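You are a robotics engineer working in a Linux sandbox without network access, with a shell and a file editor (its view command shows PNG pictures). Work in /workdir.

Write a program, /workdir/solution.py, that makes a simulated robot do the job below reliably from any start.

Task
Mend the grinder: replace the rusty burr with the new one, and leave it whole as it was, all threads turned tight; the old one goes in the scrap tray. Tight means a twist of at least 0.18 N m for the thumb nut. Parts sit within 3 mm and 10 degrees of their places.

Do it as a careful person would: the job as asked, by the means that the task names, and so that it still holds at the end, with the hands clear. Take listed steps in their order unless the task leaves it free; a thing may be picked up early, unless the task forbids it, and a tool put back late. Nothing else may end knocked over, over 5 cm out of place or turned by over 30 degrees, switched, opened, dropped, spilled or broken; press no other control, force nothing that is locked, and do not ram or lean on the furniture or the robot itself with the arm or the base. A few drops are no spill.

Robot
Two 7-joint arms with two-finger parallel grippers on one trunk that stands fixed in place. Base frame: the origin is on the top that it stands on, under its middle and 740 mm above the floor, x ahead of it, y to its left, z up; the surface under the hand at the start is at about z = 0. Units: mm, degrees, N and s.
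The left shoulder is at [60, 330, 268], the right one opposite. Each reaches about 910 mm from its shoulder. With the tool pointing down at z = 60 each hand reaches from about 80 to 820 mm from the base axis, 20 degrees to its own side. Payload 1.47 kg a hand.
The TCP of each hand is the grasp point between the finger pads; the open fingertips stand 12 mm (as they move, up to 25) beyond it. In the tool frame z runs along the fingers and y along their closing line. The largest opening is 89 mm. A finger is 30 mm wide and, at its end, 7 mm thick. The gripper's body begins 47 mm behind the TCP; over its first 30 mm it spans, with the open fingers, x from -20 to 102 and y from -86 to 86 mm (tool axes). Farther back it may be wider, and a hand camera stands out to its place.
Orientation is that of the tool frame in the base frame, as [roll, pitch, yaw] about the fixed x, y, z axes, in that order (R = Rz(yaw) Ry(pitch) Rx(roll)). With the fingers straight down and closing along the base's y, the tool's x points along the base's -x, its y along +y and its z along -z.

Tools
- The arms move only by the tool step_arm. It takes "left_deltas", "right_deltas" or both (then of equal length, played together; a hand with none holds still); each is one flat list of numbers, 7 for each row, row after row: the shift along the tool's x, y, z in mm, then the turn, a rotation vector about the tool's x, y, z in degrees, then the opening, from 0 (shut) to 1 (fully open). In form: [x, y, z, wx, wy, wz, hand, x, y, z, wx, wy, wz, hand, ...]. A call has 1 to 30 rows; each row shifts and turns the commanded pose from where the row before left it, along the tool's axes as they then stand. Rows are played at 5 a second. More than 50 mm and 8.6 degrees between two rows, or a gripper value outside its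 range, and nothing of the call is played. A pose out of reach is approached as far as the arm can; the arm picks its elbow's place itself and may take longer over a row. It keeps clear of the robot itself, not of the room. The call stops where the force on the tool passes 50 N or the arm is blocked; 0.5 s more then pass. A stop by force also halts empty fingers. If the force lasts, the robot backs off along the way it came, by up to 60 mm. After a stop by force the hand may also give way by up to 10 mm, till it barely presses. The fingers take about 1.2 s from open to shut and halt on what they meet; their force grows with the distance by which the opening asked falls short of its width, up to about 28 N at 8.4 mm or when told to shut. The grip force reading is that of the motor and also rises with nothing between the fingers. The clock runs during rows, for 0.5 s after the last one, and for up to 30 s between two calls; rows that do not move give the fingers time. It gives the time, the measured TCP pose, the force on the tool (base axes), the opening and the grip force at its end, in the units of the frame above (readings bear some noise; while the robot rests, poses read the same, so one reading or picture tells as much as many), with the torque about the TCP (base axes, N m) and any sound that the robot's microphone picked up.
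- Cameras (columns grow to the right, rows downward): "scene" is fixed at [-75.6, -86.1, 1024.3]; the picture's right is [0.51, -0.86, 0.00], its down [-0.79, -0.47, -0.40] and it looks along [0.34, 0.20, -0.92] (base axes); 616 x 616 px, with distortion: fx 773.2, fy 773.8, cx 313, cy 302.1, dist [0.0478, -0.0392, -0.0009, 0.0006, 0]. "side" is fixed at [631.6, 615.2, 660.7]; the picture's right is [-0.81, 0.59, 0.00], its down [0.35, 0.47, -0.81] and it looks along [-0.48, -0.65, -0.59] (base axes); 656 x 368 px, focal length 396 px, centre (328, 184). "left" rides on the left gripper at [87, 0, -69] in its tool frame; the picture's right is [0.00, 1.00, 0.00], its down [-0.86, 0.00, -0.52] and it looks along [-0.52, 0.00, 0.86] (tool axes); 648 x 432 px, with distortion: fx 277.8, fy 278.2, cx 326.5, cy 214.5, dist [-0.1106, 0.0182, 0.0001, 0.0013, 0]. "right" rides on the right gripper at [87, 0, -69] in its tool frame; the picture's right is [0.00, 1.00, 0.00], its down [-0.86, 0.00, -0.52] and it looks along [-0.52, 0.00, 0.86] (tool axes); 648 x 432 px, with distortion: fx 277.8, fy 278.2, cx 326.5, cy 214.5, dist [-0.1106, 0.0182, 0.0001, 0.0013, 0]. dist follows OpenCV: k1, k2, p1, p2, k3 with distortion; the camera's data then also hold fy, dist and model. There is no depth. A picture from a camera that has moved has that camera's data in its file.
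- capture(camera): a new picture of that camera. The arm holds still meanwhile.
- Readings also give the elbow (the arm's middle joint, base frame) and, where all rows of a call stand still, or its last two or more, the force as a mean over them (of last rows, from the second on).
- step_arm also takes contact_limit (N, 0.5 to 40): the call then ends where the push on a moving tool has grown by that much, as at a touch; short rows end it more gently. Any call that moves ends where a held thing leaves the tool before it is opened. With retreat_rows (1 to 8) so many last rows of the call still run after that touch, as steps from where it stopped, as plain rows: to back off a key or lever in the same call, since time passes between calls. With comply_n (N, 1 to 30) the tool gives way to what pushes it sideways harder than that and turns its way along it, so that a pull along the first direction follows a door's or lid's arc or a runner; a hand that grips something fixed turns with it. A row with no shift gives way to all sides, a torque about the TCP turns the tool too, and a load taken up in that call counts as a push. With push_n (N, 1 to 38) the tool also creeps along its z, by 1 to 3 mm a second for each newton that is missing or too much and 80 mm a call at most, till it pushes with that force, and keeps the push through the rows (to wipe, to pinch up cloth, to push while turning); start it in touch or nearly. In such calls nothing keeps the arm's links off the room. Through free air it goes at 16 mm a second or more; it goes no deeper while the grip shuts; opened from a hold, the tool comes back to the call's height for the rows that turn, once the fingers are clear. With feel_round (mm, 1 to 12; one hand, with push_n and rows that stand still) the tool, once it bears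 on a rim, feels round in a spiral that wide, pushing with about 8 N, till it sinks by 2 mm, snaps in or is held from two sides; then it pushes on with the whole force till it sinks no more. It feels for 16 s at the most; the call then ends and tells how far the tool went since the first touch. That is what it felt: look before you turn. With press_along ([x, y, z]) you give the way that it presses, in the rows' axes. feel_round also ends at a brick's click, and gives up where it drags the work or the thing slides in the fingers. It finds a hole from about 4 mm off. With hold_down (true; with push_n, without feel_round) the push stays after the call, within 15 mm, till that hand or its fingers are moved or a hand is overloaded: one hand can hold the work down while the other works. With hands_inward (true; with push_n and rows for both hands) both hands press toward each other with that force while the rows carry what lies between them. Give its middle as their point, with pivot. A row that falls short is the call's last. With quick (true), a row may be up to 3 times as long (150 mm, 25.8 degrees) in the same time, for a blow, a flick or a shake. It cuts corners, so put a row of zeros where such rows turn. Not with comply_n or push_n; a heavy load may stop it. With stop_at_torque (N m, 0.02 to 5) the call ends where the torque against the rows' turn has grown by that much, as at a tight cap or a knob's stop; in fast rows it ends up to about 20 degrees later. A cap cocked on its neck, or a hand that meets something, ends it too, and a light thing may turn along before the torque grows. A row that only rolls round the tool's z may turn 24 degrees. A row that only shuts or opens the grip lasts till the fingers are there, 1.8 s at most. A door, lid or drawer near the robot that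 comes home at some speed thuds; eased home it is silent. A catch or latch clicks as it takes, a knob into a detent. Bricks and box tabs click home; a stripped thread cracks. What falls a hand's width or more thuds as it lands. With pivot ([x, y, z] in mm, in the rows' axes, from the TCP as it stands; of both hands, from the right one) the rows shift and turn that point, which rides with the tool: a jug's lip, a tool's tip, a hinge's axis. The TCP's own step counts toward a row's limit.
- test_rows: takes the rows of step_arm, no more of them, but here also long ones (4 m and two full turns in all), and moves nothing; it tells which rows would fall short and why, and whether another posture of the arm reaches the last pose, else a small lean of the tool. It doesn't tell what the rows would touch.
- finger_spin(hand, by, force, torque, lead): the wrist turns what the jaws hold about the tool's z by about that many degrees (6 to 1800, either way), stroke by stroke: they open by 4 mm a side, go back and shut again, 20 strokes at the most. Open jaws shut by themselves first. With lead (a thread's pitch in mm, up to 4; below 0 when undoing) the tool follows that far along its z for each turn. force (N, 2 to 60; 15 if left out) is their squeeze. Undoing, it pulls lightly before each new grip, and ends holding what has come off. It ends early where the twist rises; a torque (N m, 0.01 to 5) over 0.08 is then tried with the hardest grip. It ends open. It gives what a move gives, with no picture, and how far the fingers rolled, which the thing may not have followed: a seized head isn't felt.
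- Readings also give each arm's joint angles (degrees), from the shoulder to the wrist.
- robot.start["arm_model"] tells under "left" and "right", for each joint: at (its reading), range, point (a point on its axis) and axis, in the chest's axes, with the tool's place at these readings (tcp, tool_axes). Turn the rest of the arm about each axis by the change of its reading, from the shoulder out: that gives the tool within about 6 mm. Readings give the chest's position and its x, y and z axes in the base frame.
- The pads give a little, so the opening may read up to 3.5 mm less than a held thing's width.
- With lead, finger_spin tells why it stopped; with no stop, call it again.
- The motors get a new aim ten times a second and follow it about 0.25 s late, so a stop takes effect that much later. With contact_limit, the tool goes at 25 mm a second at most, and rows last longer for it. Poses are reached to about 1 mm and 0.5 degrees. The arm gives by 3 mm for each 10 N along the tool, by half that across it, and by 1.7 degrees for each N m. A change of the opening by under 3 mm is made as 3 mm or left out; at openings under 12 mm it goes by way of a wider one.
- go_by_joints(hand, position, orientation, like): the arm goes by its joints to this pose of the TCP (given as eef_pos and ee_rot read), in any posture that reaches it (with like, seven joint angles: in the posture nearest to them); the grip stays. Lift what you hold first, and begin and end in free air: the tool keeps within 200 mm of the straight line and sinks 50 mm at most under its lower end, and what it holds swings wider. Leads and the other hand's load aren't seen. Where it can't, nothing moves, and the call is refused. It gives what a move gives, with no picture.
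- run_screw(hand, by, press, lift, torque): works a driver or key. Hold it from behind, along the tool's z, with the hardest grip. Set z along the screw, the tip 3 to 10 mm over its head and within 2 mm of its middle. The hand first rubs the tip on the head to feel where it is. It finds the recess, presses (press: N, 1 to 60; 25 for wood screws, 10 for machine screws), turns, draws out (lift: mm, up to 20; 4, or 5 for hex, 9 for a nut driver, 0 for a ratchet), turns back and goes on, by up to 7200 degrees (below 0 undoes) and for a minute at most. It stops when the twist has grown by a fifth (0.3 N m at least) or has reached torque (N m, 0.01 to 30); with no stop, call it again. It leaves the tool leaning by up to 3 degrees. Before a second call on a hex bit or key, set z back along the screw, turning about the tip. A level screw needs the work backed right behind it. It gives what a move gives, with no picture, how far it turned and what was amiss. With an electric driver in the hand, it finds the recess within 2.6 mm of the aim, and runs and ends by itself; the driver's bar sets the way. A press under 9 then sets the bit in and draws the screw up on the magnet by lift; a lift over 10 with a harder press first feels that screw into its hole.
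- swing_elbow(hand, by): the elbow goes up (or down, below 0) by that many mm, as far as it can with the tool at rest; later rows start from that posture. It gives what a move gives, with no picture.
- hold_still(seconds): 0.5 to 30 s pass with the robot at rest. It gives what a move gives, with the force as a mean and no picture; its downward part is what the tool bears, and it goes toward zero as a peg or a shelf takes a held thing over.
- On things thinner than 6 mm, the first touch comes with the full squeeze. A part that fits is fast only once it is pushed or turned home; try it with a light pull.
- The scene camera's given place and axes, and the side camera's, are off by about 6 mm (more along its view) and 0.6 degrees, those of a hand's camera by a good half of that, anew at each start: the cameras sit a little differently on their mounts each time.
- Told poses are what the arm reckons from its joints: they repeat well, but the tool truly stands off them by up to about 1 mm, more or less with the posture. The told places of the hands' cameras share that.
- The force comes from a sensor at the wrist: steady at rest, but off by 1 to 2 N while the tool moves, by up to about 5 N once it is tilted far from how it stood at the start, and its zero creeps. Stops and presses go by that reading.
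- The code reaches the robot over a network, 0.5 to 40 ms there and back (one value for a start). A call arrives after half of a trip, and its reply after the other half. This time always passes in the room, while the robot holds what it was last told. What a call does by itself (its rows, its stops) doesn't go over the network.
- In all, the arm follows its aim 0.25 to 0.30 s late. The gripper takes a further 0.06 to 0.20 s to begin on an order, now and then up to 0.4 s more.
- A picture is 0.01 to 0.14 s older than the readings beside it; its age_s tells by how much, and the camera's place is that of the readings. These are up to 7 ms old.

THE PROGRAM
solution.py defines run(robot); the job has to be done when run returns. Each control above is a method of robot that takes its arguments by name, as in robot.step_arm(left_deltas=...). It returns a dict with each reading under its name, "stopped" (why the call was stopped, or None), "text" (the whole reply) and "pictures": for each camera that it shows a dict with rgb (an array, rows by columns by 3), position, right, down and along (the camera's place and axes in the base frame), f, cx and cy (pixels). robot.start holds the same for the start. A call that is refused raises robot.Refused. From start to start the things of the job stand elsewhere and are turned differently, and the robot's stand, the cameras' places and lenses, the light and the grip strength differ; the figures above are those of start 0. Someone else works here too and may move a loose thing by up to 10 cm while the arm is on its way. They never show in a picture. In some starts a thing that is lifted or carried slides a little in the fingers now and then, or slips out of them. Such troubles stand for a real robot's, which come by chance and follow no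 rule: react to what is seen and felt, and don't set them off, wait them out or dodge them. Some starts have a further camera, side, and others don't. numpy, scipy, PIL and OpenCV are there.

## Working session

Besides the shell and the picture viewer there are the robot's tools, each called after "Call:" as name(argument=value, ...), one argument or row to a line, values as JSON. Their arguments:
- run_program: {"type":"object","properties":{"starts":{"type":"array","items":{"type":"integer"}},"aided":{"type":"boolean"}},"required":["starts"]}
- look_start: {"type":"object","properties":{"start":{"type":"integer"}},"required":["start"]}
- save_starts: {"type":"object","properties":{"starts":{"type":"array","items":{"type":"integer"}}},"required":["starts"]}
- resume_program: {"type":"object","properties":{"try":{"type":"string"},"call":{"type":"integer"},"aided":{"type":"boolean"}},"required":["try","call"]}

Start 0 reads:
t: 0.0
left_eef_pos: [363.4, 286.4, 366.8]
left_ee_rot: [-180.0, 0.0, 180.0]
left_wrist_force: [0.0, 0.0, 0.0]
left_ft_torque: [0.0, -0.01, 0.0]
left_grip_width: 88.7
left_gripper_force: 0.1
left_joint angles: [65.8, -44.8, -35.3, 122.2, -24.2, 96.3, -143.7]
left_elbow: [14.9, 503.0, 506.2]
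right_eef_pos: [382.2, -87.6, 464.6]
right_ee_rot: [180.0, 0.1, 179.9]
right_wrist_force: [0.0, 0.0, 0.1]
right_ft_torque: [0.0, 0.01, 0.0]
right_grip_width: 88.7
right_gripper_force: 0.1
right_joint angles: [35.4, -8.7, 1.4, 86.9, 0.2, 101.7, -143.1]
right_elbow: [65.1, -325.0, 566.1]
chest position: [0.0, 0.0, 268.0]
chest axes: [[1.0, -0.0002, 0.0], [0.0002, 1.0, 0.0], [0.0, 0.0, 1.0]]
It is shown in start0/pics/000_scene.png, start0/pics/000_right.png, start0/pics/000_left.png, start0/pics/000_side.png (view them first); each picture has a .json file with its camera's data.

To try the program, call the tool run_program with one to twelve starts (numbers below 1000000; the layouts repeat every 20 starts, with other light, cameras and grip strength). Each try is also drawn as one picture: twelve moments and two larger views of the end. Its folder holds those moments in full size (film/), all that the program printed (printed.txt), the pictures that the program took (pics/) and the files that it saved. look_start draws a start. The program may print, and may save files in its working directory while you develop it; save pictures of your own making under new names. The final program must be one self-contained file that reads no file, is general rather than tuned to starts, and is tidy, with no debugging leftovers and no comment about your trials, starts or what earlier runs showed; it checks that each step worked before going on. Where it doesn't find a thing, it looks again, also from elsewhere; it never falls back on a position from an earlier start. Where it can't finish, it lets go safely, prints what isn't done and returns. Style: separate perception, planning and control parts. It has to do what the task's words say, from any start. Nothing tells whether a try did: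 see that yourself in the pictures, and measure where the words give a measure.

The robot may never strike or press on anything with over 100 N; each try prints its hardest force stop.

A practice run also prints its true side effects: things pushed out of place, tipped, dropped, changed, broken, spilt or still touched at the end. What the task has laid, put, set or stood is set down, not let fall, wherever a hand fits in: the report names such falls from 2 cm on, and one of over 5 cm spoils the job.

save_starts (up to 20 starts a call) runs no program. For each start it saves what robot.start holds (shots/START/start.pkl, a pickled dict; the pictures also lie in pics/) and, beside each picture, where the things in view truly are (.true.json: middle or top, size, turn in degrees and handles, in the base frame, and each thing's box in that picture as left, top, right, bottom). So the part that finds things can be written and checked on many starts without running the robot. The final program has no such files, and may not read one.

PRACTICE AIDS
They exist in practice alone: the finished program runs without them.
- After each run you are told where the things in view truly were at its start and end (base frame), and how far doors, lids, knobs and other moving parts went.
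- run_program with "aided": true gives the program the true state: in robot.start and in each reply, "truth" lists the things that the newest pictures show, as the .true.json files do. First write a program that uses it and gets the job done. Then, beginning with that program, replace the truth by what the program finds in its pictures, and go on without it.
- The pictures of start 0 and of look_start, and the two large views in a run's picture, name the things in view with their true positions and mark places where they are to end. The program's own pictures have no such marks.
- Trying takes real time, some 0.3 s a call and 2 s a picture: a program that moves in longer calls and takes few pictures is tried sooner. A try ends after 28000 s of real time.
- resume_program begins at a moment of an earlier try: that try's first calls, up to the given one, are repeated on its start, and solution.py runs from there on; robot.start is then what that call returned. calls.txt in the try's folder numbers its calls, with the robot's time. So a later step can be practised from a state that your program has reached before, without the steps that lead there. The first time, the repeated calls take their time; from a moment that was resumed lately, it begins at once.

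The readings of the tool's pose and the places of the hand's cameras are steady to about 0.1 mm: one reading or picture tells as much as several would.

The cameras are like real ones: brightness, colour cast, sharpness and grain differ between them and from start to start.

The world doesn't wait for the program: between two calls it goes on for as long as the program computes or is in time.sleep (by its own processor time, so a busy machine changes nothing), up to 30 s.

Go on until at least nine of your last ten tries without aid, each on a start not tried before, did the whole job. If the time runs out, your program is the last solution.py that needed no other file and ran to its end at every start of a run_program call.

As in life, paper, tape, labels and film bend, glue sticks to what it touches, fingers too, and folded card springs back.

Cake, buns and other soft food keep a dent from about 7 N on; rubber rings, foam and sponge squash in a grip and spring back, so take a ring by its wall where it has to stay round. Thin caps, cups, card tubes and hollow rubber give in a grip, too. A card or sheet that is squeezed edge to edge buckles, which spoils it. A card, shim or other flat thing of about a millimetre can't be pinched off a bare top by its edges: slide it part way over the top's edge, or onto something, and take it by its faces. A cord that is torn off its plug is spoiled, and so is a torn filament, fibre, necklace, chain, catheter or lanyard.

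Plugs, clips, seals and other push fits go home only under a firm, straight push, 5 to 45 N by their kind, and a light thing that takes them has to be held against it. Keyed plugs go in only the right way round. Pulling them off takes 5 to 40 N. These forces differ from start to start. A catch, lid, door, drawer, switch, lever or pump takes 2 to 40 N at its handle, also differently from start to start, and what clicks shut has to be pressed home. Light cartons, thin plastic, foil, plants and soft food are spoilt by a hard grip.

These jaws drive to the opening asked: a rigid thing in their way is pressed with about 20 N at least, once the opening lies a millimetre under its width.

```bash
cd /workdir; ls -laR . | head -50; cat start0/pics/*.json; nproc; free -g; python3 -V
```

```text
.:
total 16
drwxr-xr-x  4 agent agent 4096 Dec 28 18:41 .
drwxr-xr-x 22 root  root  4096 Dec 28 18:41 ..
drwxr-xr-x  2 agent agent 4096 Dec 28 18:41 pics
drwxr-xr-x  3 agent agent 4096 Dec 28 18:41 start0

./pics:
total 8
drwxr-xr-x 2 agent agent 4096 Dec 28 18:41 .
drwxr-xr-x 4 agent agent 4096 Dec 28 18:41 ..

./start0:
total 12
drwxr-xr-x 3 agent agent 4096 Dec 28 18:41 .
drwxr-xr-x 4 agent agent 4096 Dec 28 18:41 ..
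drwxr-xr-x 2 agent agent 4096 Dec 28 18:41 pics

./start0/pics:
total 1676
drwxr-xr-x 2 agent agent   4096 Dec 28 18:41 .
drwxr-xr-x 3 agent agent   4096 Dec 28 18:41 ..
-rw-r--r-- 1 agent agent    272 Jan  1  1970 000_left.json
-rw-r--r-- 1 agent agent 391363 Jan  1  1970 000_left.png
-rw-r--r-- 1 agent agent    270 Jan  1  1970 000_right.json
-rw-r--r-- 1 agent agent 360079 Jan  1  1970 000_right.png
-rw-r--r-- 1 agent agent    275 Jan  1  1970 000_scene.json
-rw-r--r-- 1 agent agent 517725 Jan  1  1970 000_scene.png
-rw-r--r-- 1 agent agent    193 Jan  1  1970 000_side.json
-rw-r--r-- 1 agent agent 415935 Jan  1  1970 000_side.png
{"position": [277.0, 286.1, 436.0], "right": [-0.0002, 1.0, -0.0008], "down": [0.8547, 0.0005, 0.5191], "along": [0.5191, -0.0005, -0.8547], "f": 277.8, "cx": 326.5, "cy": 214.5, "fy": 278.2, "dist": [-0.1106, 0.0182, 0.0001, 0.0013, 0], "model": "radial", "age_s": 0.046}{"position": [295.3, -88.0, 534.0], "right": [0.0017, 1.0, -0.001], "down": [0.8541, -0.001, 0.5202], "along": [0.5202, -0.0017, -0.8541], "f": 277.8, "cx": 326.5, "cy": 214.5, "fy": 278.2, "dist": [-0.1106, 0.0182, 0.0001, 0.0013, 0], "model": "radial", "age_s": 0.048}{"position": [-75.6, -86.1, 1024.3], "right": [0.5068, -0.8621, 0.0], "down": [-0.7918, -0.4655, -0.3954], "along": [0.3408, 0.2004, -0.9185], "f": 773.2, "cx": 313.0, "cy": 302.1, "fy": 773.8, "dist": [0.0478, -0.0392, -0.0009, 0.0006, 0], "model": "radial", "age_s": 0.083}{"position": [631.6, 615.2, 660.7], "right": [-0.8053, 0.5929, 0.0], "down": [0.3477, 0.4723, -0.81], "along": [-0.4802, -0.6523, -0.5865], "f": 396.4, "cx": 328.0, "cy": 184.0, "age_s": 0.052}2
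               total        used        free      shared  buff/cache   available
Mem:               3           0           3           0           0           3
Swap:              0           0           0
Python 3.13.15
```

View /workdir/start0/pics/000_scene.png

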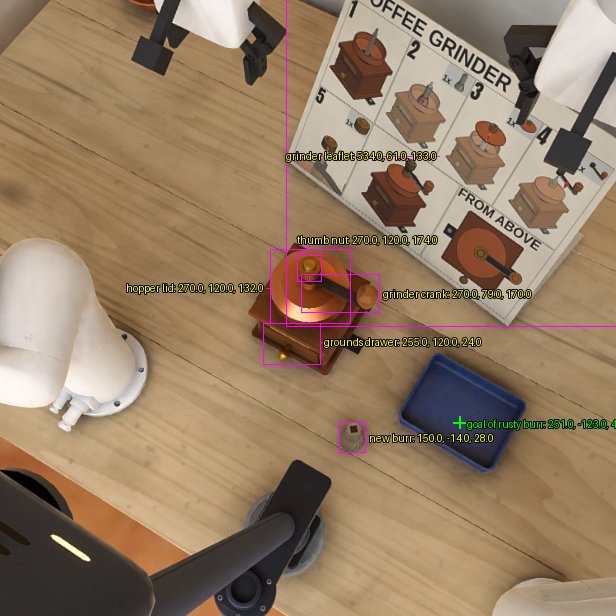

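View /workdir/start0/pics/000_right.png

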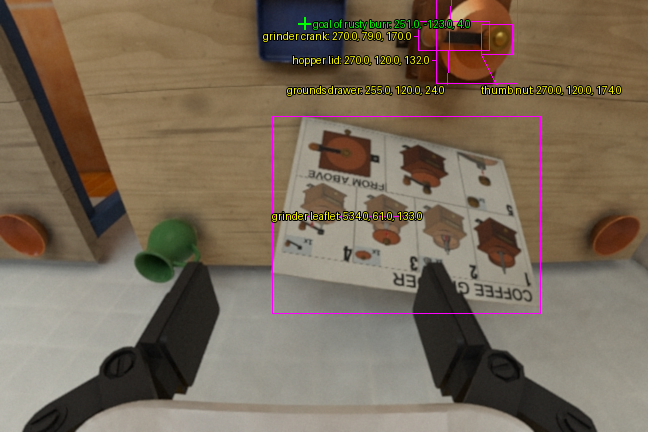

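View /workdir/start0/pics/000_left.png

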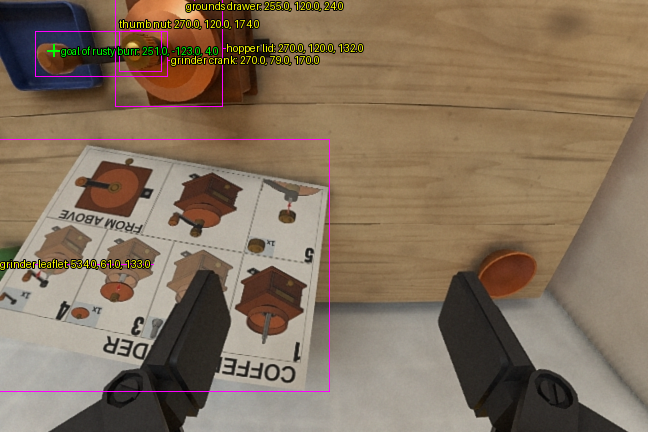

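View /workdir/start0/pics/000_side.png

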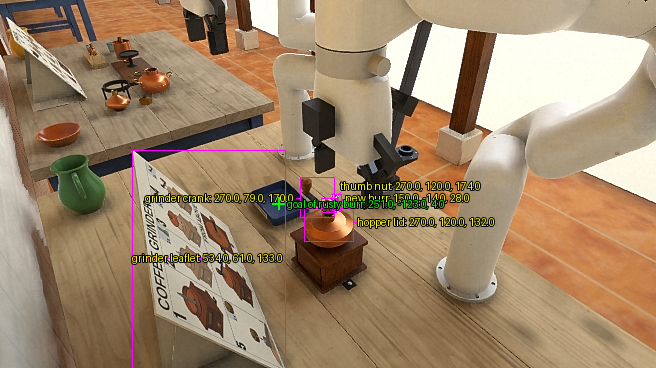

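Call:
save_starts(
  starts=[0,1,2,3,4,5,6,7,8,9,10,11,12,13,14,15,16,17,18,19],
)

```text
shots/0: start.pkl, pics/000_scene.true.json, pics/000_right.true.json, pics/000_left.true.json, pics/000_side.true.json
shots/1: start.pkl, pics/000_scene.true.json, pics/000_right.true.json, pics/000_left.true.json, pics/000_side.true.json
shots/2: start.pkl, pics/000_scene.true.json, pics/000_right.true.json, pics/000_left.true.json, pics/000_side.true.json
shots/3: start.pkl, pics/000_scene.true.json, pics/000_right.true.json, pics/000_left.true.json, pics/000_side.true.json
shots/4: start.pkl, pics/000_scene.true.json, pics/000_right.true.json, pics/000_left.true.json, pics/000_side.true.json
shots/5: start.pkl, pics/000_scene.true.json, pics/000_right.true.json, pics/000_left.true.json, pics/000_side.true.json
shots/6: start.pkl, pics/000_scene.true.json, pics/000_right.true.json, pics/000_left.true.json, pics/000_side.true.json
shots/7: start.pkl, pics/000_scene.true.json, pics/000_right.true.json, pics/000_left.true.json, pics/000_side.true.json
shots/8: start.pkl, pics/000_scene.true.json, pics/000_right.true.json, pics/000_left.true.json, pics/000_side.true.json
shots/9: start.pkl, pics/000_scene.true.json, pics/000_right.true.json, pics/000_left.true.json, pics/000_side.true.json
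shots/10: start.pkl, pics/000_scene.true.json, pics/000_right.true.json, pics/000_left.true.json, pics/000_side.true.json
shots/11: start.pkl, pics/000_scene.true.json, pics/000_right.true.json, pics/000_left.true.json, pics/000_side.true.json
shots/12: start.pkl, pics/000_scene.true.json, pics/000_right.true.json, pics/000_left.true.json, pics/000_side.true.json
shots/13: start.pkl, pics/000_scene.true.json, pics/000_right.true.json, pics/000_left.true.json, pics/000_side.true.json
shots/14: start.pkl, pics/000_scene.true.json, pics/000_right.true.json, pics/000_left.true.json, pics/000_side.true.json
shots/15: start.pkl, pics/000_scene.true.json, pics/000_right.true.json, pics/000_left.true.json, pics/000_side.true.json
shots/16: start.pkl, pics/000_scene.true.json, pics/000_right.true.json, pics/000_left.true.json, pics/000_side.true.json
shots/17: start.pkl, pics/000_scene.true.json, pics/000_right.true.json, pics/000_left.true.json, pics/000_side.true.json
shots/18: start.pkl, pics/000_scene.true.json, pics/000_right.true.json, pics/000_left.true.json, pics/000_side.true.json
shots/19: start.pkl, pics/000_scene.true.json, pics/000_right.true.json, pics/000_left.true.json, pics/000_side.true.json
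```

```bash
cd /workdir; ls shots/0/pics; for f in shots/0/pics/*.true.json; do echo $f; cat $f; echo; done; python3 -c "
import pickle
d=pickle.load(open('shots/0/start.pkl','rb'))
for k,v in d.items():
    if k=='pictures':
        for c,p in v.items(): print(c,{a:(b if a!='rgb' else b.shape) for a,b in p.items()})
    else: print(k,repr(v))
"; pip list 2>/dev/null
```

```text
000_left.json
000_left.png
000_left.true.json
000_right.json
000_right.png
000_right.true.json
000_scene.json
000_scene.png
000_scene.true.json
000_side.json
000_side.png
000_side.true.json
shots/0/pics/000_left.true.json
{"time_s": 0.0, "things": [{"name": "new burr", "centre": [150.0, -14.0, 28.0], "size": [33.0, 33.0, 56.0], "yaw": 39.0, "tilt": 0, "foot_top_z": [0.0, 56.0]}, {"name": "hopper lid", "centre": [270.0, 120.0, 132.0], "size": [100.0, 100.0, 36.0], "yaw": -90.0, "tilt": 0, "foot_top_z": [114.0, 150.0], "box": [115, -12, 222, 106]}, {"name": "grinder crank", "centre": [270.0, 79.0, 170.0], "size": [104.0, 25.0, 40.0], "yaw": -90.0, "tilt": 0, "foot_top_z": [150.0, 190.0], "box": [35, 31, 167, 76]}, {"name": "thumb nut", "centre": [270.0, 120.0, 174.0], "size": [27.0, 27.0, 20.0], "yaw": -90.0, "tilt": 0, "foot_top_z": [164.0, 184.0], "box": [119, 31, 161, 71]}, {"name": "scrap tray", "top": [251.0, -123.0, 4.0], "size": [128.0, 98.0], "yaw": 88.0}, {"name": "grounds drawer", "centre": [255.0, 120.0, 24.0], "handles": [[198.0, 120.0, 30.0]], "moves": "slides", "axis": [-1.0, 0.0, 0.0], "now": 0.0, "shut_open": [0.0, 60.0], "box": [186, -22, 202, -11]}, {"name": "grinder leaflet", "centre": [534.0, 61.0, 133.0], "size": [420.0, 193.0, 265.0], "yaw": -101.0, "tilt": 0, "foot_top_z": [0.0, 265.0], "box": [-7, 139, 329, 391]}]}
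shots/0/pics/000_right.true.json
{"time_s": 0.0, "things": [{"name": "new burr", "centre": [150.0, -14.0, 28.0], "size": [33.0, 33.0, 56.0], "yaw": 39.0, "tilt": 0, "foot_top_z": [0.0, 56.0]}, {"name": "hopper lid", "centre": [270.0, 120.0, 132.0], "size": [100.0, 100.0, 36.0], "yaw": -90.0, "tilt": 0, "foot_top_z": [114.0, 150.0], "box": [436, -7, 517, 83]}, {"name": "grinder crank", "centre": [270.0, 79.0, 170.0], "size": [104.0, 25.0, 40.0], "yaw": -90.0, "tilt": 0, "foot_top_z": [150.0, 190.0], "box": [418, 21, 489, 50]}, {"name": "thumb nut", "centre": [270.0, 120.0, 174.0], "size": [27.0, 27.0, 20.0], "yaw": -90.0, "tilt": 0, "foot_top_z": [164.0, 184.0], "box": [481, 24, 512, 54]}, {"name": "scrap tray", "top": [251.0, -123.0, 4.0], "size": [128.0, 98.0], "yaw": 88.0}, {"name": "grounds drawer", "centre": [255.0, 120.0, 24.0], "handles": [[198.0, 120.0, 30.0]], "moves": "slides", "axis": [-1.0, 0.0, 0.0], "now": 0.0, "shut_open": [0.0, 60.0], "box": [451, -16, 464, -6]}, {"name": "grinder leaflet", "centre": [534.0, 61.0, 133.0], "size": [420.0, 193.0, 265.0], "yaw": -101.0, "tilt": 0, "foot_top_z": [0.0, 265.0], "box": [272, 116, 540, 313]}]}
shots/0/pics/000_scene.true.json
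{"time_s": 0.0, "things": [{"name": "new burr", "centre": [150.0, -14.0, 28.0], "size": [33.0, 33.0, 56.0], "yaw": 39.0, "tilt": 0, "foot_top_z": [0.0, 56.0], "box": [339, 422, 365, 452]}, {"name": "hopper lid", "centre": [270.0, 120.0, 132.0], "size": [100.0, 100.0, 36.0], "yaw": -90.0, "tilt": 0, "foot_top_z": [114.0, 150.0], "box": [270, 249, 350, 323]}, {"name": "grinder crank", "centre": [270.0, 79.0, 170.0], "size": [104.0, 25.0, 40.0], "yaw": -90.0, "tilt": 0, "foot_top_z": [150.0, 190.0], "box": [301, 274, 379, 312]}, {"name": "thumb nut", "centre": [270.0, 120.0, 174.0], "size": [27.0, 27.0, 20.0], "yaw": -90.0, "tilt": 0, "foot_top_z": [164.0, 184.0], "box": [297, 255, 321, 281]}, {"name": "scrap tray", "top": [251.0, -123.0, 4.0], "size": [128.0, 98.0], "yaw": 88.0}, {"name": "grounds drawer", "centre": [255.0, 120.0, 24.0], "handles": [[198.0, 120.0, 30.0]], "moves": "slides", "axis": [-1.0, 0.0, 0.0], "now": 0.0, "shut_open": [0.0, 60.0], "box": [263, 323, 320, 364]}, {"name": "grinder leaflet", "centre": [534.0, 61.0, 133.0], "size": [420.0, 193.0, 265.0], "yaw": -101.0, "tilt": 0, "foot_top_z": [0.0, 265.0], "box": [286, -17, 632, 326]}]}
shots/0/pics/000_side.true.json
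{"time_s": 0.0, "things": [{"name": "new burr", "centre": [150.0, -14.0, 28.0], "size": [33.0, 33.0, 56.0], "yaw": 39.0, "tilt": 0, "foot_top_z": [0.0, 56.0], "box": [332, 194, 341, 210]}, {"name": "hopper lid", "centre": [270.0, 120.0, 132.0], "size": [100.0, 100.0, 36.0], "yaw": -90.0, "tilt": 0, "foot_top_z": [114.0, 150.0], "box": [304, 208, 353, 241]}, {"name": "grinder crank", "centre": [270.0, 79.0, 170.0], "size": [104.0, 25.0, 40.0], "yaw": -90.0, "tilt": 0, "foot_top_z": [150.0, 190.0], "box": [300, 177, 334, 217]}, {"name": "thumb nut", "centre": [270.0, 120.0, 174.0], "size": [27.0, 27.0, 20.0], "yaw": -90.0, "tilt": 0, "foot_top_z": [164.0, 184.0], "box": [321, 198, 336, 212]}, {"name": "scrap tray", "top": [251.0, -123.0, 4.0], "size": [128.0, 98.0], "yaw": 88.0}, {"name": "grounds drawer", "centre": [255.0, 120.0, 24.0], "handles": [[198.0, 120.0, 30.0]], "moves": "slides", "axis": [-1.0, 0.0, 0.0], "now": 0.0, "shut_open": [0.0, 60.0]}, {"name": "grinder leaflet", "centre": [534.0, 61.0, 133.0], "size": [420.0, 193.0, 265.0], "yaw": -101.0, "tilt": 0, "foot_top_z": [0.0, 265.0], "box": [132, 150, 285, 368]}]}
stopped None
text 't: 0.0\nleft_eef_pos: [363.4, 286.4, 366.8]\nleft_ee_rot: [-180.0, 0.0, 180.0]\nleft_wrist_force: [0.0, 0.0, 0.0]\nleft_ft_torque: [0.0, -0.01, 0.0]\nleft_grip_width: 88.7\nleft_gripper_force: 0.1\nleft_joint angles: [65.8, -44.8, -35.3, 122.2, -24.2, 96.3, -143.7]\nleft_elbow: [14.9, 503.0, 506.2]\nright_eef_pos: [382.2, -87.6, 464.6]\nright_ee_rot: [180.0, 0.1, 179.9]\nright_wrist_force: [0.0, 0.0, 0.1]\nright_ft_torque: [0.0, 0.01, 0.0]\nright_grip_width: 88.7\nright_gripper_force: 0.1\nright_joint angles: [35.4, -8.7, 1.4, 86.9, 0.2, 101.7, -143.1]\nright_elbow: [65.1, -325.0, 566.1]\nchest position: [0.0, 0.0, 268.0]\nchest axes: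 [[1.0, -0.0002, 0.0], [0.0002, 1.0, 0.0], [0.0, 0.0, 1.0]]'
t 0.0
left_eef_pos [363.4, 286.4, 366.8]
left_ee_rot [-180.0, 0.0, 180.0]
left_wrist_force [0.0, 0.0, 0.0]
left_ft_torque [0.0, -0.01, 0.0]
left_grip_width 88.7
left_gripper_force 0.1
left_joint angles [65.8, -44.8, -35.3, 122.2, -24.2, 96.3, -143.7]
left_elbow [14.9, 503.0, 506.2]
right_eef_pos [382.2, -87.6, 464.6]
right_ee_rot [180.0, 0.1, 179.9]
right_wrist_force [0.0, 0.0, 0.1]
right_ft_torque [0.0, 0.01, 0.0]
right_grip_width 88.7
right_gripper_force 0.1
right_joint angles [35.4, -8.7, 1.4, 86.9, 0.2, 101.7, -143.1]
right_elbow [65.1, -325.0, 566.1]
chest position [0.0, 0.0, 268.0]
chest axes [[1.0, -0.0002, 0.0], [0.0002, 1.0, 0.0], [0.0, 0.0, 1.0]]
scene {'position': array([ -75.6,  -86.1, 1024.3]), 'right': array([ 0.5068, -0.8621,  0.    ]), 'down': array([-0.7918, -0.4655, -0.3954]), 'along': array([ 0.3408,  0.2004, -0.9185]), 'f': 773.2, 'cx': 313.0, 'cy': 302.1, 'fy': 773.8, 'dist': array([ 0.0478, -0.0392, -0.0009,  0.0006,  0.    ]), 'model': 'radial', 'age_s': 0.083, 'rgb': (616, 616, 3)}
right {'position': array([295.3, -88. , 534. ]), 'right': array([ 0.0017,  1.    , -0.001 ]), 'down': array([ 0.8541, -0.001 ,  0.5202]), 'along': array([ 0.5202, -0.0017, -0.8541]), 'f': 277.8, 'cx': 326.5, 'cy': 214.5, 'fy': 278.2, 'dist': array([-1.106e-01,  1.820e-02,  1.000e-04,  1.300e-03,  0.000e+00]), 'model': 'radial', 'age_s': 0.048, 'rgb': (432, 648, 3)}
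left {'position': array([277. , 286.1, 436. ]), 'right': array([-2.e-04,  1.e+00, -8.e-04]), 'down': array([8.547e-01, 5.000e-04, 5.191e-01]), 'along': array([ 5.191e-01, -5.000e-04, -8.547e-01]), 'f': 277.8, 'cx': 326.5, 'cy': 214.5, 'fy': 278.2, 'dist': array([-1.106e-01,  1.820e-02,  1.000e-04,  1.300e-03,  0.000e+00]), 'model': 'radial', 'age_s': 0.046, 'rgb': (432, 648, 3)}
side {'position': array([631.6, 615.2, 660.7]), 'right': array([-0.8053,  0.5929,  0.    ]), 'down': array([ 0.3477,  0.4723, -0.81  ]), 'along': array([-0.4802, -0.6523, -0.5865]), 'f': 396.4, 'cx': 328.0, 'cy': 184.0, 'age_s': 0.052, 'rgb': (368, 656, 3)}
arm_model {'left': {'at': [65.76, -44.84, -35.26, 122.23, -24.2, 96.26, -143.68], 'range': [[-175.0, 175.0], [-116.0, 118.0], [-175.0, 175.0], [-3.0, 181.0], [-175.0, 175.0], [-95.0, 178.0], [-175.0, 175.0]], 'point': [[60.0, 330.0, 0.0], [60.0, 330.0, 0.0], [-24.8, 518.4, 207.8], [15.3, 503.1, 238.0], [302.1, 331.5, 345.6], [302.1, 331.5, 345.6], [363.4, 286.5, 248.6]], 'axis': [[0.0, 0.0, -1.0], [0.9118, 0.4106, 0.0], [0.2896, -0.643, -0.709], [0.5765, 0.7085, -0.4071], [-0.8007, 0.589, -0.1089], [0.5925, 0.8056, 0.0005], [-0.0002, -0.0004, 1.0]], 'slides': [False, False, False, False, False, False, False], 'tcp': [363.4, 286.6, 98.8], 'tool_axes': [[-1.0, 0.0003, -0.0002], [0.0003, 1.0, 0.0004], [0.0002, 0.0004, -1.0]]}, 'right': {'at': [35.37, -8.68, 1.39, 86.92, 0.18, 101.7, -143.09], 'range': [[-175.0, 175.0], [-116.0, 118.0], [-175.0, 175.0], [-3.0, 181.0], [-175.0, 175.0], [-95.0, 178.0], [-175.0, 175.0]], 'point': [[60.0, -330.0, 0.0], [60.0, -330.0, 0.0], [23.9, -355.6, 289.7], [65.5, -324.5, 297.6], [321.2, -132.9, 443.2], [321.2, -132.9, 443.2], [382.2, -87.4, 346.3]], 'axis': [[0.0, 0.0, 1.0], [-0.5788, 0.8155, 0.0], [-0.1231, -0.0873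, 0.9885], [-0.5982, 0.8013, -0.0037], [0.7841, 0.5863, 0.2037], [-0.5987, 0.8009, -0.0007], [0.0012, 0.0, -1.0]], 'slides': [False, False, False, False, False, False, False], 'tcp': [382.4, -87.4, 196.5], 'tool_axes': [[-1.0, 0.0023, -0.0012], [0.0023, 1.0, 0.0], [0.0012, 0.0, -1.0]]}}
```

```bash
cd /workdir; python3 -c "
import json,pickle,glob
import numpy, scipy, cv2, PIL
print(numpy.__version__, scipy.__version__, cv2.__version__, PIL.__version__)
for s in range(20):
    d=pickle.load(open(f'shots/{s}/start.pkl','rb'))
    t=json.load(open(f'shots/{s}/pics/000_scene.true.json'))
    print('==',s,d['left_eef_pos'],d['right_eef_pos'],list(d['pictures']),d['pictures']['scene']['position'],d['pictures']['scene']['along'], d['pictures']['scene']['rgb'].shape,d['pictures']['left']['f'],d['chest position'])
    for th in t['things']:
        print('   ',th['name'],th.get('centre',th.get('top')),th.get('size'),th.get('yaw'),th.get('axis',''))
"; which gcc g++ cc; python3 -c "import matplotlib" ; python3 -c "import torch"; python3 -c "import sklearn"
```

```text
2.3.5 1.16.1 4.12.0 12.3.0
== 0 [363.4, 286.4, 366.8] [382.2, -87.6, 464.6] ['scene', 'right', 'left', 'side'] [ -75.6  -86.1 1024.3] [ 0.3408  0.2004 -0.9185] (616, 616, 3) 277.8 [0.0, 0.0, 268.0]
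    new burr [150.0, -14.0, 28.0] [33.0, 33.0, 56.0] 39.0 
    hopper lid [270.0, 120.0, 132.0] [100.0, 100.0, 36.0] -90.0 
    grinder crank [270.0, 79.0, 170.0] [104.0, 25.0, 40.0] -90.0 
    thumb nut [270.0, 120.0, 174.0] [27.0, 27.0, 20.0] -90.0 
    scrap tray [251.0, -123.0, 4.0] [128.0, 98.0] 88.0 
    grounds drawer [255.0, 120.0, 24.0] None None [-1.0, 0.0, 0.0]
    grinder leaflet [534.0, 61.0, 133.0] [420.0, 193.0, 265.0] -101.0 
== 1 [335.3, 203.0, 410.6] [373.0, -119.8, 451.2] ['scene', 'right', 'left', 'side'] [  55.2 -137.9 1063.1] [ 0.0661  0.208  -0.9759] (616, 616, 3) 277.8 [0.1, 0.0, 268.1]
    new burr [200.0, -36.0, 28.0] [33.0, 33.0, 56.0] 90.0 
    hopper lid [170.0, 120.0, 132.0] [100.0, 100.0, 36.0] -90.0 
    grinder crank [170.0, 79.0, 170.0] [104.0, 25.0, 40.0] -90.0 
    thumb nut [170.0, 120.0, 174.0] [27.0, 27.0, 20.0] -90.0 
    scrap tray [220.0, -190.0, 4.0] [128.0, 98.0] -90.0 
    grinder leaflet [488.0, 35.0, 133.0] [420.0, 193.0, 265.0] -100.0 
    grounds drawer [155.0, 120.0, 24.0] None None [-1.0, 0.0, 0.0]
== 2 [436.4, 483.1, 400.1] [315.6, 55.8, 429.7] ['scene', 'right', 'left', 'side'] [  81.7   70.6 1104.3] [ 0.0493  0.1502 -0.9874] (616, 616, 3) 277.8 [0.0, 0.0, 268.0]
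    new burr [87.0, 222.0, 28.0] [33.0, 33.0, 56.0] 141.0 
    hopper lid [220.0, 270.0, 132.0] [100.0, 100.0, 36.0] -90.0 
    grinder crank [220.0, 229.0, 170.0] [104.0, 25.0, 40.0] -90.0 
    thumb nut [220.0, 270.0, 174.0] [27.0, 27.0, 20.0] -90.0 
    scrap tray [270.0, -40.0, 4.0] [128.0, 98.0] -90.0 
    scrap tray [270.0, -40.0, 14.0] [140.0, 110.0, 28.0] -90.0 
    grinder leaflet [576.0, 212.0, 133.0] [420.0, 193.0, 265.0] -98.0 
== 3 [327.1, 216.2, 365.9] [385.2, -74.9, 407.4] ['scene', 'right', 'left', 'side'] [-135.7 -303.6  875.1] [ 0.4463  0.4513 -0.7728] (616, 616, 3) 277.8 [-0.0, -0.1, 268.1]
    new burr [345.0, -3.0, 28.0] [33.0, 33.0, 56.0] 38.0 
    hopper lid [270.0, 120.0, 132.0] [100.0, 100.0, 36.0] -90.0 
    grinder crank [270.0, 79.0, 170.0] [104.0, 25.0, 40.0] -90.0 
    thumb nut [270.0, 120.0, 174.0] [27.0, 27.0, 20.0] -90.0 
    scrap tray [209.0, -38.0, 4.0] [128.0, 98.0] 20.0 
    grounds drawer [255.0, 120.0, 24.0] None None [-1.0, 0.0, 0.0]
    grinder leaflet [612.0, 162.0, 133.0] [420.0, 193.0, 265.0] -87.0 
    scrap tray [209.0, -38.0, 14.0] [140.0, 110.0, 28.0] 20.0 
== 4 [238.9, 688.1, 398.3] [389.3, -46.2, 445.9] ['scene', 'right', 'left', 'side'] [-208.5  -68.5 1441.4] [ 0.3352  0.0994 -0.9369] (616, 616, 3) 277.8 [-0.1, -0.1, 268.0]
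    new burr [387.0, 89.0, 28.0] [33.0, 33.0, 56.0] -70.0 
    hopper lid [220.0, 170.0, 132.0] [100.0, 100.0, 36.0] -90.0 
    grinder crank [220.0, 129.0, 170.0] [104.0, 25.0, 40.0] -90.0 
    thumb nut [220.0, 170.0, 174.0] [27.0, 27.0, 20.0] -90.0 
    scrap tray [270.0, -140.0, 4.0] [128.0, 98.0] -90.0 
    grinder leaflet [570.0, 44.0, 133.0] [420.0, 193.0, 265.0] -93.0 
== 5 [350.0, 461.0, 429.3] [318.8, 35.3, 463.9] ['scene', 'right', 'left', 'side'] [ -35.7  -17.  1024.9] [ 0.3463  0.2182 -0.9124] (616, 616, 3) 277.8 [0.1, -0.1, 267.8]
    new burr [289.0, 107.0, 28.0] [33.0, 33.0, 56.0] 135.0 
    hopper lid [220.0, 270.0, 132.0] [100.0, 100.0, 36.0] -90.0 
    grinder crank [220.0, 229.0, 170.0] [104.0, 25.0, 40.0] -90.0 
    thumb nut [220.0, 270.0, 174.0] [27.0, 27.0, 20.0] -90.0 
    scrap tray [270.0, -40.0, 4.0] [128.0, 98.0] -90.0 
    grinder leaflet [498.0, 150.0, 133.0] [420.0, 193.0, 265.0] -96.0 
== 6 [314.8, 378.4, 435.8] [433.7, -329.7, 356.6] ['scene', 'right', 'left', 'side'] [  38.1 -218.  1027.8] [ 0.2974  0.3669 -0.8814] (616, 616, 3) 277.8 [0.0, -0.1, 267.9]
    new burr [362.0, 110.0, 28.0] [33.0, 33.0, 56.0] 128.0 
    hopper lid [270.0, 270.0, 132.0] [100.0, 100.0, 36.0] -90.0 
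    grinder crank [270.0, 229.0, 170.0] [104.0, 25.0, 40.0] -90.0 
    thumb nut [270.0, 270.0, 174.0] [27.0, 27.0, 20.0] -90.0 
    scrap tray [320.0, -40.0, 4.0] [128.0, 98.0] -90.0 
    porch pitcher [660.0, -262.0, 69.0] [142.0, 106.0, 137.0] -90.0 
    grounds drawer [255.0, 270.0, 24.0] None None [-1.0, 0.0, 0.0]
== 7 [365.1, 142.0, 448.5] [356.3, -162.6, 443.6] ['scene', 'right', 'left', 'side'] [ 171.8   -2.8 1103.7] [ 0.0484 -0.0074 -0.9988] (616, 616, 3) 277.8 [-0.1, 0.1, 268.0]
    new burr [342.0, -24.0, 28.0] [33.0, 33.0, 56.0] -63.0 
    hopper lid [270.0, 70.0, 132.0] [100.0, 100.0, 36.0] -90.0 
    grinder crank [270.0, 29.0, 170.0] [104.0, 25.0, 40.0] -90.0 
    thumb nut [270.0, 70.0, 174.0] [27.0, 27.0, 20.0] -90.0 
    scrap tray [320.0, -240.0, 4.0] [128.0, 98.0] -90.0 
    grinder leaflet [541.0, 113.0, 133.0] [420.0, 193.0, 265.0] -100.0 
    grounds drawer [255.0, 70.0, 24.0] None None [-1.0, 0.0, 0.0]
    scrap tray [320.0, -240.0, 14.0] [140.0, 110.0, 28.0] -90.0 
== 8 [361.7, 149.4, 425.2] [372.0, -121.2, 379.6] ['scene', 'right', 'left', 'side'] [ 149.2   75.6 1057.2] [ 0.07   -0.1281 -0.9893] (616, 616, 3) 277.8 [0.2, 0.1, 267.9]
    new burr [328.0, 22.0, 28.0] [33.0, 33.0, 56.0] -88.0 
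    hopper lid [220.0, 70.0, 132.0] [100.0, 100.0, 36.0] -90.0 
    grinder crank [220.0, 29.0, 170.0] [104.0, 25.0, 40.0] -90.0 
    thumb nut [220.0, 70.0, 174.0] [27.0, 27.0, 20.0] -90.0 
    scrap tray [270.0, -240.0, 4.0] [128.0, 98.0] -90.0 
    grinder leaflet [482.0, 28.0, 133.0] [420.0, 193.0, 265.0] -93.0 
    scrap tray [270.0, -240.0, 14.0] [140.0, 110.0, 28.0] -90.0 
    grounds drawer [205.0, 70.0, 24.0] None None [-1.0, 0.0, 0.0]
== 9 [323.5, 220.4, 414.0] [389.8, -33.0, 458.7] ['scene', 'right', 'left', 'side'] [  2.7 113.3 982.6] [ 0.3404 -0.1216 -0.9324] (616, 616, 3) 277.8 [-0.1, 0.0, 268.0]
    new burr [382.0, 133.0, 28.0] [33.0, 33.0, 56.0] 164.0 
    hopper lid [270.0, 120.0, 132.0] [100.0, 100.0, 36.0] -90.0 
    grinder crank [270.0, 79.0, 170.0] [104.0, 25.0, 40.0] -90.0 
    thumb nut [270.0, 120.0, 174.0] [27.0, 27.0, 20.0] -90.0 
    scrap tray [314.0, -73.0, 4.0] [128.0, 98.0] -26.0 
    grounds drawer [255.0, 120.0, 24.0] None None [-1.0, 0.0, 0.0]
    grinder leaflet [569.0, 145.0, 133.0] [420.0, 193.0, 265.0] -77.0 
== 10 [352.7, 299.0, 417.3] [391.7, -0.1, 420.2] ['scene', 'right', 'left', 'side'] [ -33.4  312.9 1069.4] [ 0.3559 -0.1711 -0.9187] (616, 616, 3) 277.8 [-0.1, 0.1, 268.2]
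    new burr [240.0, 38.0, 28.0] [33.0, 33.0, 56.0] -77.0 
    hopper lid [270.0, 170.0, 132.0] [100.0, 100.0, 36.0] -90.0 
    grinder crank [270.0, 129.0, 170.0] [104.0, 25.0, 40.0] -90.0 
    thumb nut [270.0, 170.0, 174.0] [27.0, 27.0, 20.0] -90.0 
    scrap tray [320.0, -140.0, 4.0] [128.0, 98.0] -90.0 
    grinder leaflet [522.0, 264.0, 133.0] [420.0, 193.0, 265.0] -107.0 
    grounds drawer [255.0, 170.0, 24.0] None None [-1.0, 0.0, 0.0]
    scrap tray [320.0, -140.0, 14.0] [140.0, 110.0, 28.0] -90.0 
== 11 [368.9, 379.7, 369.5] [391.3, -4.9, 395.1] ['scene', 'right', 'left', 'side'] [-104.1   79.  1056.1] [ 0.33    0.0378 -0.9432] (616, 616, 3) 277.8 [0.1, 0.1, 268.0]
    new burr [182.0, 9.0, 28.0] [33.0, 33.0, 56.0] 47.0 
    hopper lid [220.0, 170.0, 132.0] [100.0, 100.0, 36.0] -90.0 
    grinder crank [220.0, 129.0, 170.0] [104.0, 25.0, 40.0] -90.0 
    thumb nut [220.0, 170.0, 174.0] [27.0, 27.0, 20.0] -90.0 
    scrap tray [270.0, -140.0, 4.0] [128.0, 98.0] -90.0 
    grinder leaflet [489.0, 184.0, 133.0] [420.0, 193.0, 265.0] -91.0 
    scrap tray [270.0, -140.0, 14.0] [140.0, 110.0, 28.0] -90.0 
    grounds drawer [205.0, 170.0, 24.0] None None [-1.0, 0.0, 0.0]
== 12 [405.1, 225.2, 432.0] [366.7, -137.7, 421.0] ['scene', 'right', 'left', 'side'] [ -43.9   11.1 1136.2] [ 0.2206  0.0176 -0.9752] (616, 616, 3) 277.8 [0.1, 0.0, 267.9]
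    new burr [131.0, 136.0, 28.0] [33.0, 33.0, 56.0] 47.0 
    hopper lid [270.0, 70.0, 132.0] [100.0, 100.0, 36.0] -90.0 
    grinder crank [270.0, 29.0, 170.0] [104.0, 25.0, 40.0] -90.0 
    thumb nut [270.0, 70.0, 174.0] [27.0, 27.0, 20.0] -90.0 
    scrap tray [320.0, -240.0, 4.0] [128.0, 98.0] -90.0 
    grinder leaflet [601.0, 120.0, 133.0] [420.0, 193.0, 265.0] -102.0 
    scrap tray [320.0, -240.0, 14.0] [140.0, 110.0, 28.0] -90.0 
== 13 [368.0, 133.4, 378.6] [362.9, -147.4, 475.4] ['scene', 'right', 'left', 'side'] [ 198.8   20.5 1031.1] [-0.0067 -0.0487 -0.9988] (616, 616, 3) 277.8 [0.0, 0.1, 268.0]
    new burr [335.0, 76.0, 28.0] [33.0, 33.0, 56.0] -46.0 
    hopper lid [220.0, 70.0, 132.0] [100.0, 100.0, 36.0] -90.0 
    grinder crank [220.0, 29.0, 170.0] [104.0, 25.0, 40.0] -90.0 
    thumb nut [220.0, 70.0, 174.0] [27.0, 27.0, 20.0] -90.0 
    scrap tray [270.0, -240.0, 4.0] [128.0, 98.0] -90.0 
    grinder leaflet [521.0, 17.0, 133.0] [420.0, 193.0, 265.0] -78.0 
    grounds drawer [205.0, 70.0, 24.0] None None [-1.0, 0.0, 0.0]
== 14 [329.9, 211.0, 400.4] [374.5, -114.4, 426.4] ['scene', 'right', 'left', 'side'] [ -29.4   -9.9 1039.3] [ 0.2909  0.0097 -0.9567] (616, 616, 3) 277.8 [0.1, -0.0, 267.8]
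    new burr [228.0, -32.0, 28.0] [33.0, 33.0, 56.0] -147.0 
    hopper lid [270.0, 120.0, 132.0] [100.0, 100.0, 36.0] -90.0 
    grinder crank [270.0, 79.0, 170.0] [104.0, 25.0, 40.0] -90.0 
    thumb nut [270.0, 120.0, 174.0] [27.0, 27.0, 20.0] -90.0 
    scrap tray [320.0, -190.0, 4.0] [128.0, 98.0] -90.0 
    grinder leaflet [529.0, 166.0, 133.0] [420.0, 193.0, 265.0] -78.0 
    grounds drawer [255.0, 120.0, 24.0] None None [-1.0, 0.0, 0.0]
    scrap tray [320.0, -190.0, 14.0] [140.0, 110.0, 28.0] -90.0 
== 15 [382.4, 261.0, 421.9] [456.6, -75.8, 450.8] ['scene', 'right', 'left', 'side'] [ -67.5  -46.9 1092.3] [ 0.3169  0.0979 -0.9434] (616, 616, 3) 277.8 [-0.2, 0.1, 268.1]
    new burr [152.0, -15.0, 28.0] [33.0, 33.0, 56.0] -64.0 
    hopper lid [270.0, 120.0, 132.0] [100.0, 100.0, 36.0] -90.0 
    grinder crank [270.0, 79.0, 170.0] [104.0, 25.0, 40.0] -90.0 
    thumb nut [270.0, 120.0, 174.0] [27.0, 27.0, 20.0] -90.0 
    scrap tray [320.0, -190.0, 4.0] [128.0, 98.0] -90.0 
    grinder leaflet [576.0, 102.0, 133.0] [420.0, 193.0, 265.0] -108.0 
    grounds drawer [255.0, 120.0, 24.0] None None [-1.0, 0.0, 0.0]
== 16 [397.8, 237.0, 454.1] [388.2, -53.3, 422.0] ['scene', 'right', 'left', 'side'] [  14.6  101.3 1026.1] [ 0.2673  0.0215 -0.9634] (616, 616, 3) 277.8 [-0.1, -0.0, 268.1]
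    new burr [362.0, -42.0, 28.0] [33.0, 33.0, 56.0] 75.0 
    hopper lid [270.0, 120.0, 132.0] [100.0, 100.0, 36.0] -90.0 
    grinder crank [270.0, 79.0, 170.0] [104.0, 25.0, 40.0] -90.0 
    thumb nut [270.0, 120.0, 174.0] [27.0, 27.0, 20.0] -90.0 
    scrap tray [211.0, -43.0, 4.0] [128.0, 98.0] 61.0 
    grinder leaflet [583.0, 28.0, 133.0] [420.0, 193.0, 265.0] -106.0 
== 17 [285.4, 268.1, 447.9] [320.0, -11.0, 474.6] ['scene', 'right', 'left', 'side'] [ 162.6  203.7 1125.6] [ 0.0948 -0.0598 -0.9937] (616, 616, 3) 277.8 [0.1, 0.0, 267.9]
    new burr [246.0, 11.0, 28.0] [33.0, 33.0, 56.0] 124.0 
    hopper lid [270.0, 170.0, 132.0] [100.0, 100.0, 36.0] -90.0 
    grinder crank [270.0, 129.0, 170.0] [104.0, 25.0, 40.0] -90.0 
    thumb nut [270.0, 170.0, 174.0] [27.0, 27.0, 20.0] -90.0 
    scrap tray [320.0, -140.0, 4.0] [128.0, 98.0] -90.0 
    grinder leaflet [508.0, 306.0, 133.0] [420.0, 193.0, 265.0] -92.0 
    grounds drawer [255.0, 170.0, 24.0] None None [-1.0, 0.0, 0.0]
== 18 [312.0, 236.3, 449.0] [456.9, -75.2, 425.6] ['scene', 'right', 'left', 'side'] [  12.6 -118.9 1027.5] [ 0.2302  0.1764 -0.957 ] (616, 616, 3) 277.8 [0.2, -0.1, 267.9]
    new burr [174.0, -20.0, 28.0] [33.0, 33.0, 56.0] -84.0 
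    hopper lid [220.0, 120.0, 132.0] [100.0, 100.0, 36.0] -90.0 
    grinder crank [220.0, 79.0, 170.0] [104.0, 25.0, 40.0] -90.0 
    thumb nut [220.0, 120.0, 174.0] [27.0, 27.0, 20.0] -90.0 
    scrap tray [323.0, -83.0, 4.0] [128.0, 98.0] 63.0 
    grinder leaflet [572.0, 70.0, 133.0] [420.0, 193.0, 265.0] -87.0 
    scrap tray [323.0, -83.0, 14.0] [140.0, 110.0, 28.0] 63.0 
== 19 [298.4, 253.8, 394.0] [387.4, -57.8, 421.7] ['scene', 'right', 'left', 'side'] [2.5960e+02 1.1000e+00 1.1512e+03] [-0.0318  0.174  -0.9842] (616, 616, 3) 277.8 [0.2, -0.1, 268.0]
    new burr [105.0, -11.0, 28.0] [33.0, 33.0, 56.0] 27.0 
    hopper lid [220.0, 120.0, 132.0] [100.0, 100.0, 36.0] -90.0 
    grinder crank [220.0, 79.0, 170.0] [104.0, 25.0, 40.0] -90.0 
    thumb nut [220.0, 120.0, 174.0] [27.0, 27.0, 20.0] -90.0 
    scrap tray [259.0, -122.0, 4.0] [128.0, 98.0] -21.0 
    grinder leaflet [507.0, 255.0, 133.0] [420.0, 193.0, 265.0] -110.0 
    grounds drawer [205.0, 120.0, 24.0] None None [-1.0, 0.0, 0.0]
    scrap tray [259.0, -122.0, 14.0] [140.0, 110.0, 28.0] -21.0 which: no gcc in (/usr/local/sbin:/usr/local/bin:/usr/sbin:/usr/bin:/sbin:/bin)
which: no g++ in (/usr/local/sbin:/usr/local/bin:/usr/sbin:/usr/bin:/sbin:/bin)
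which: no cc in (/usr/local/sbin:/usr/local/bin:/usr/sbin:/usr/bin:/sbin:/bin)
Traceback (most recent call last):
  File "<string>", line 1, in <module>
    import matplotlib
ModuleNotFoundError: No module named 'matplotlib'
Traceback (most recent call last):
  File "<string>", line 1, in <module>
    import torch
ModuleNotFoundError: No module named 'torch'
Traceback (most recent call last):
  File "<string>", line 1, in <module>
    import sklearn
ModuleNotFoundError: No module named 'sklearn'
```

```bash
cd /workdir; mkdir -p tmp; python3 -c "
from PIL import Image
for k in range(0,20,10):
    W=Image.new('RGB',(4*480,3*480))
    for i in range(10):
        im=Image.open(f'shots/{k+i}/pics/000_scene.png').resize((480,480),Image.LANCZOS)
        W.paste(im,((i%4)*480,(i//4)*480))
    W.save(f'tmp/sheet{k}.png')
"
```

```text
(no output)
```

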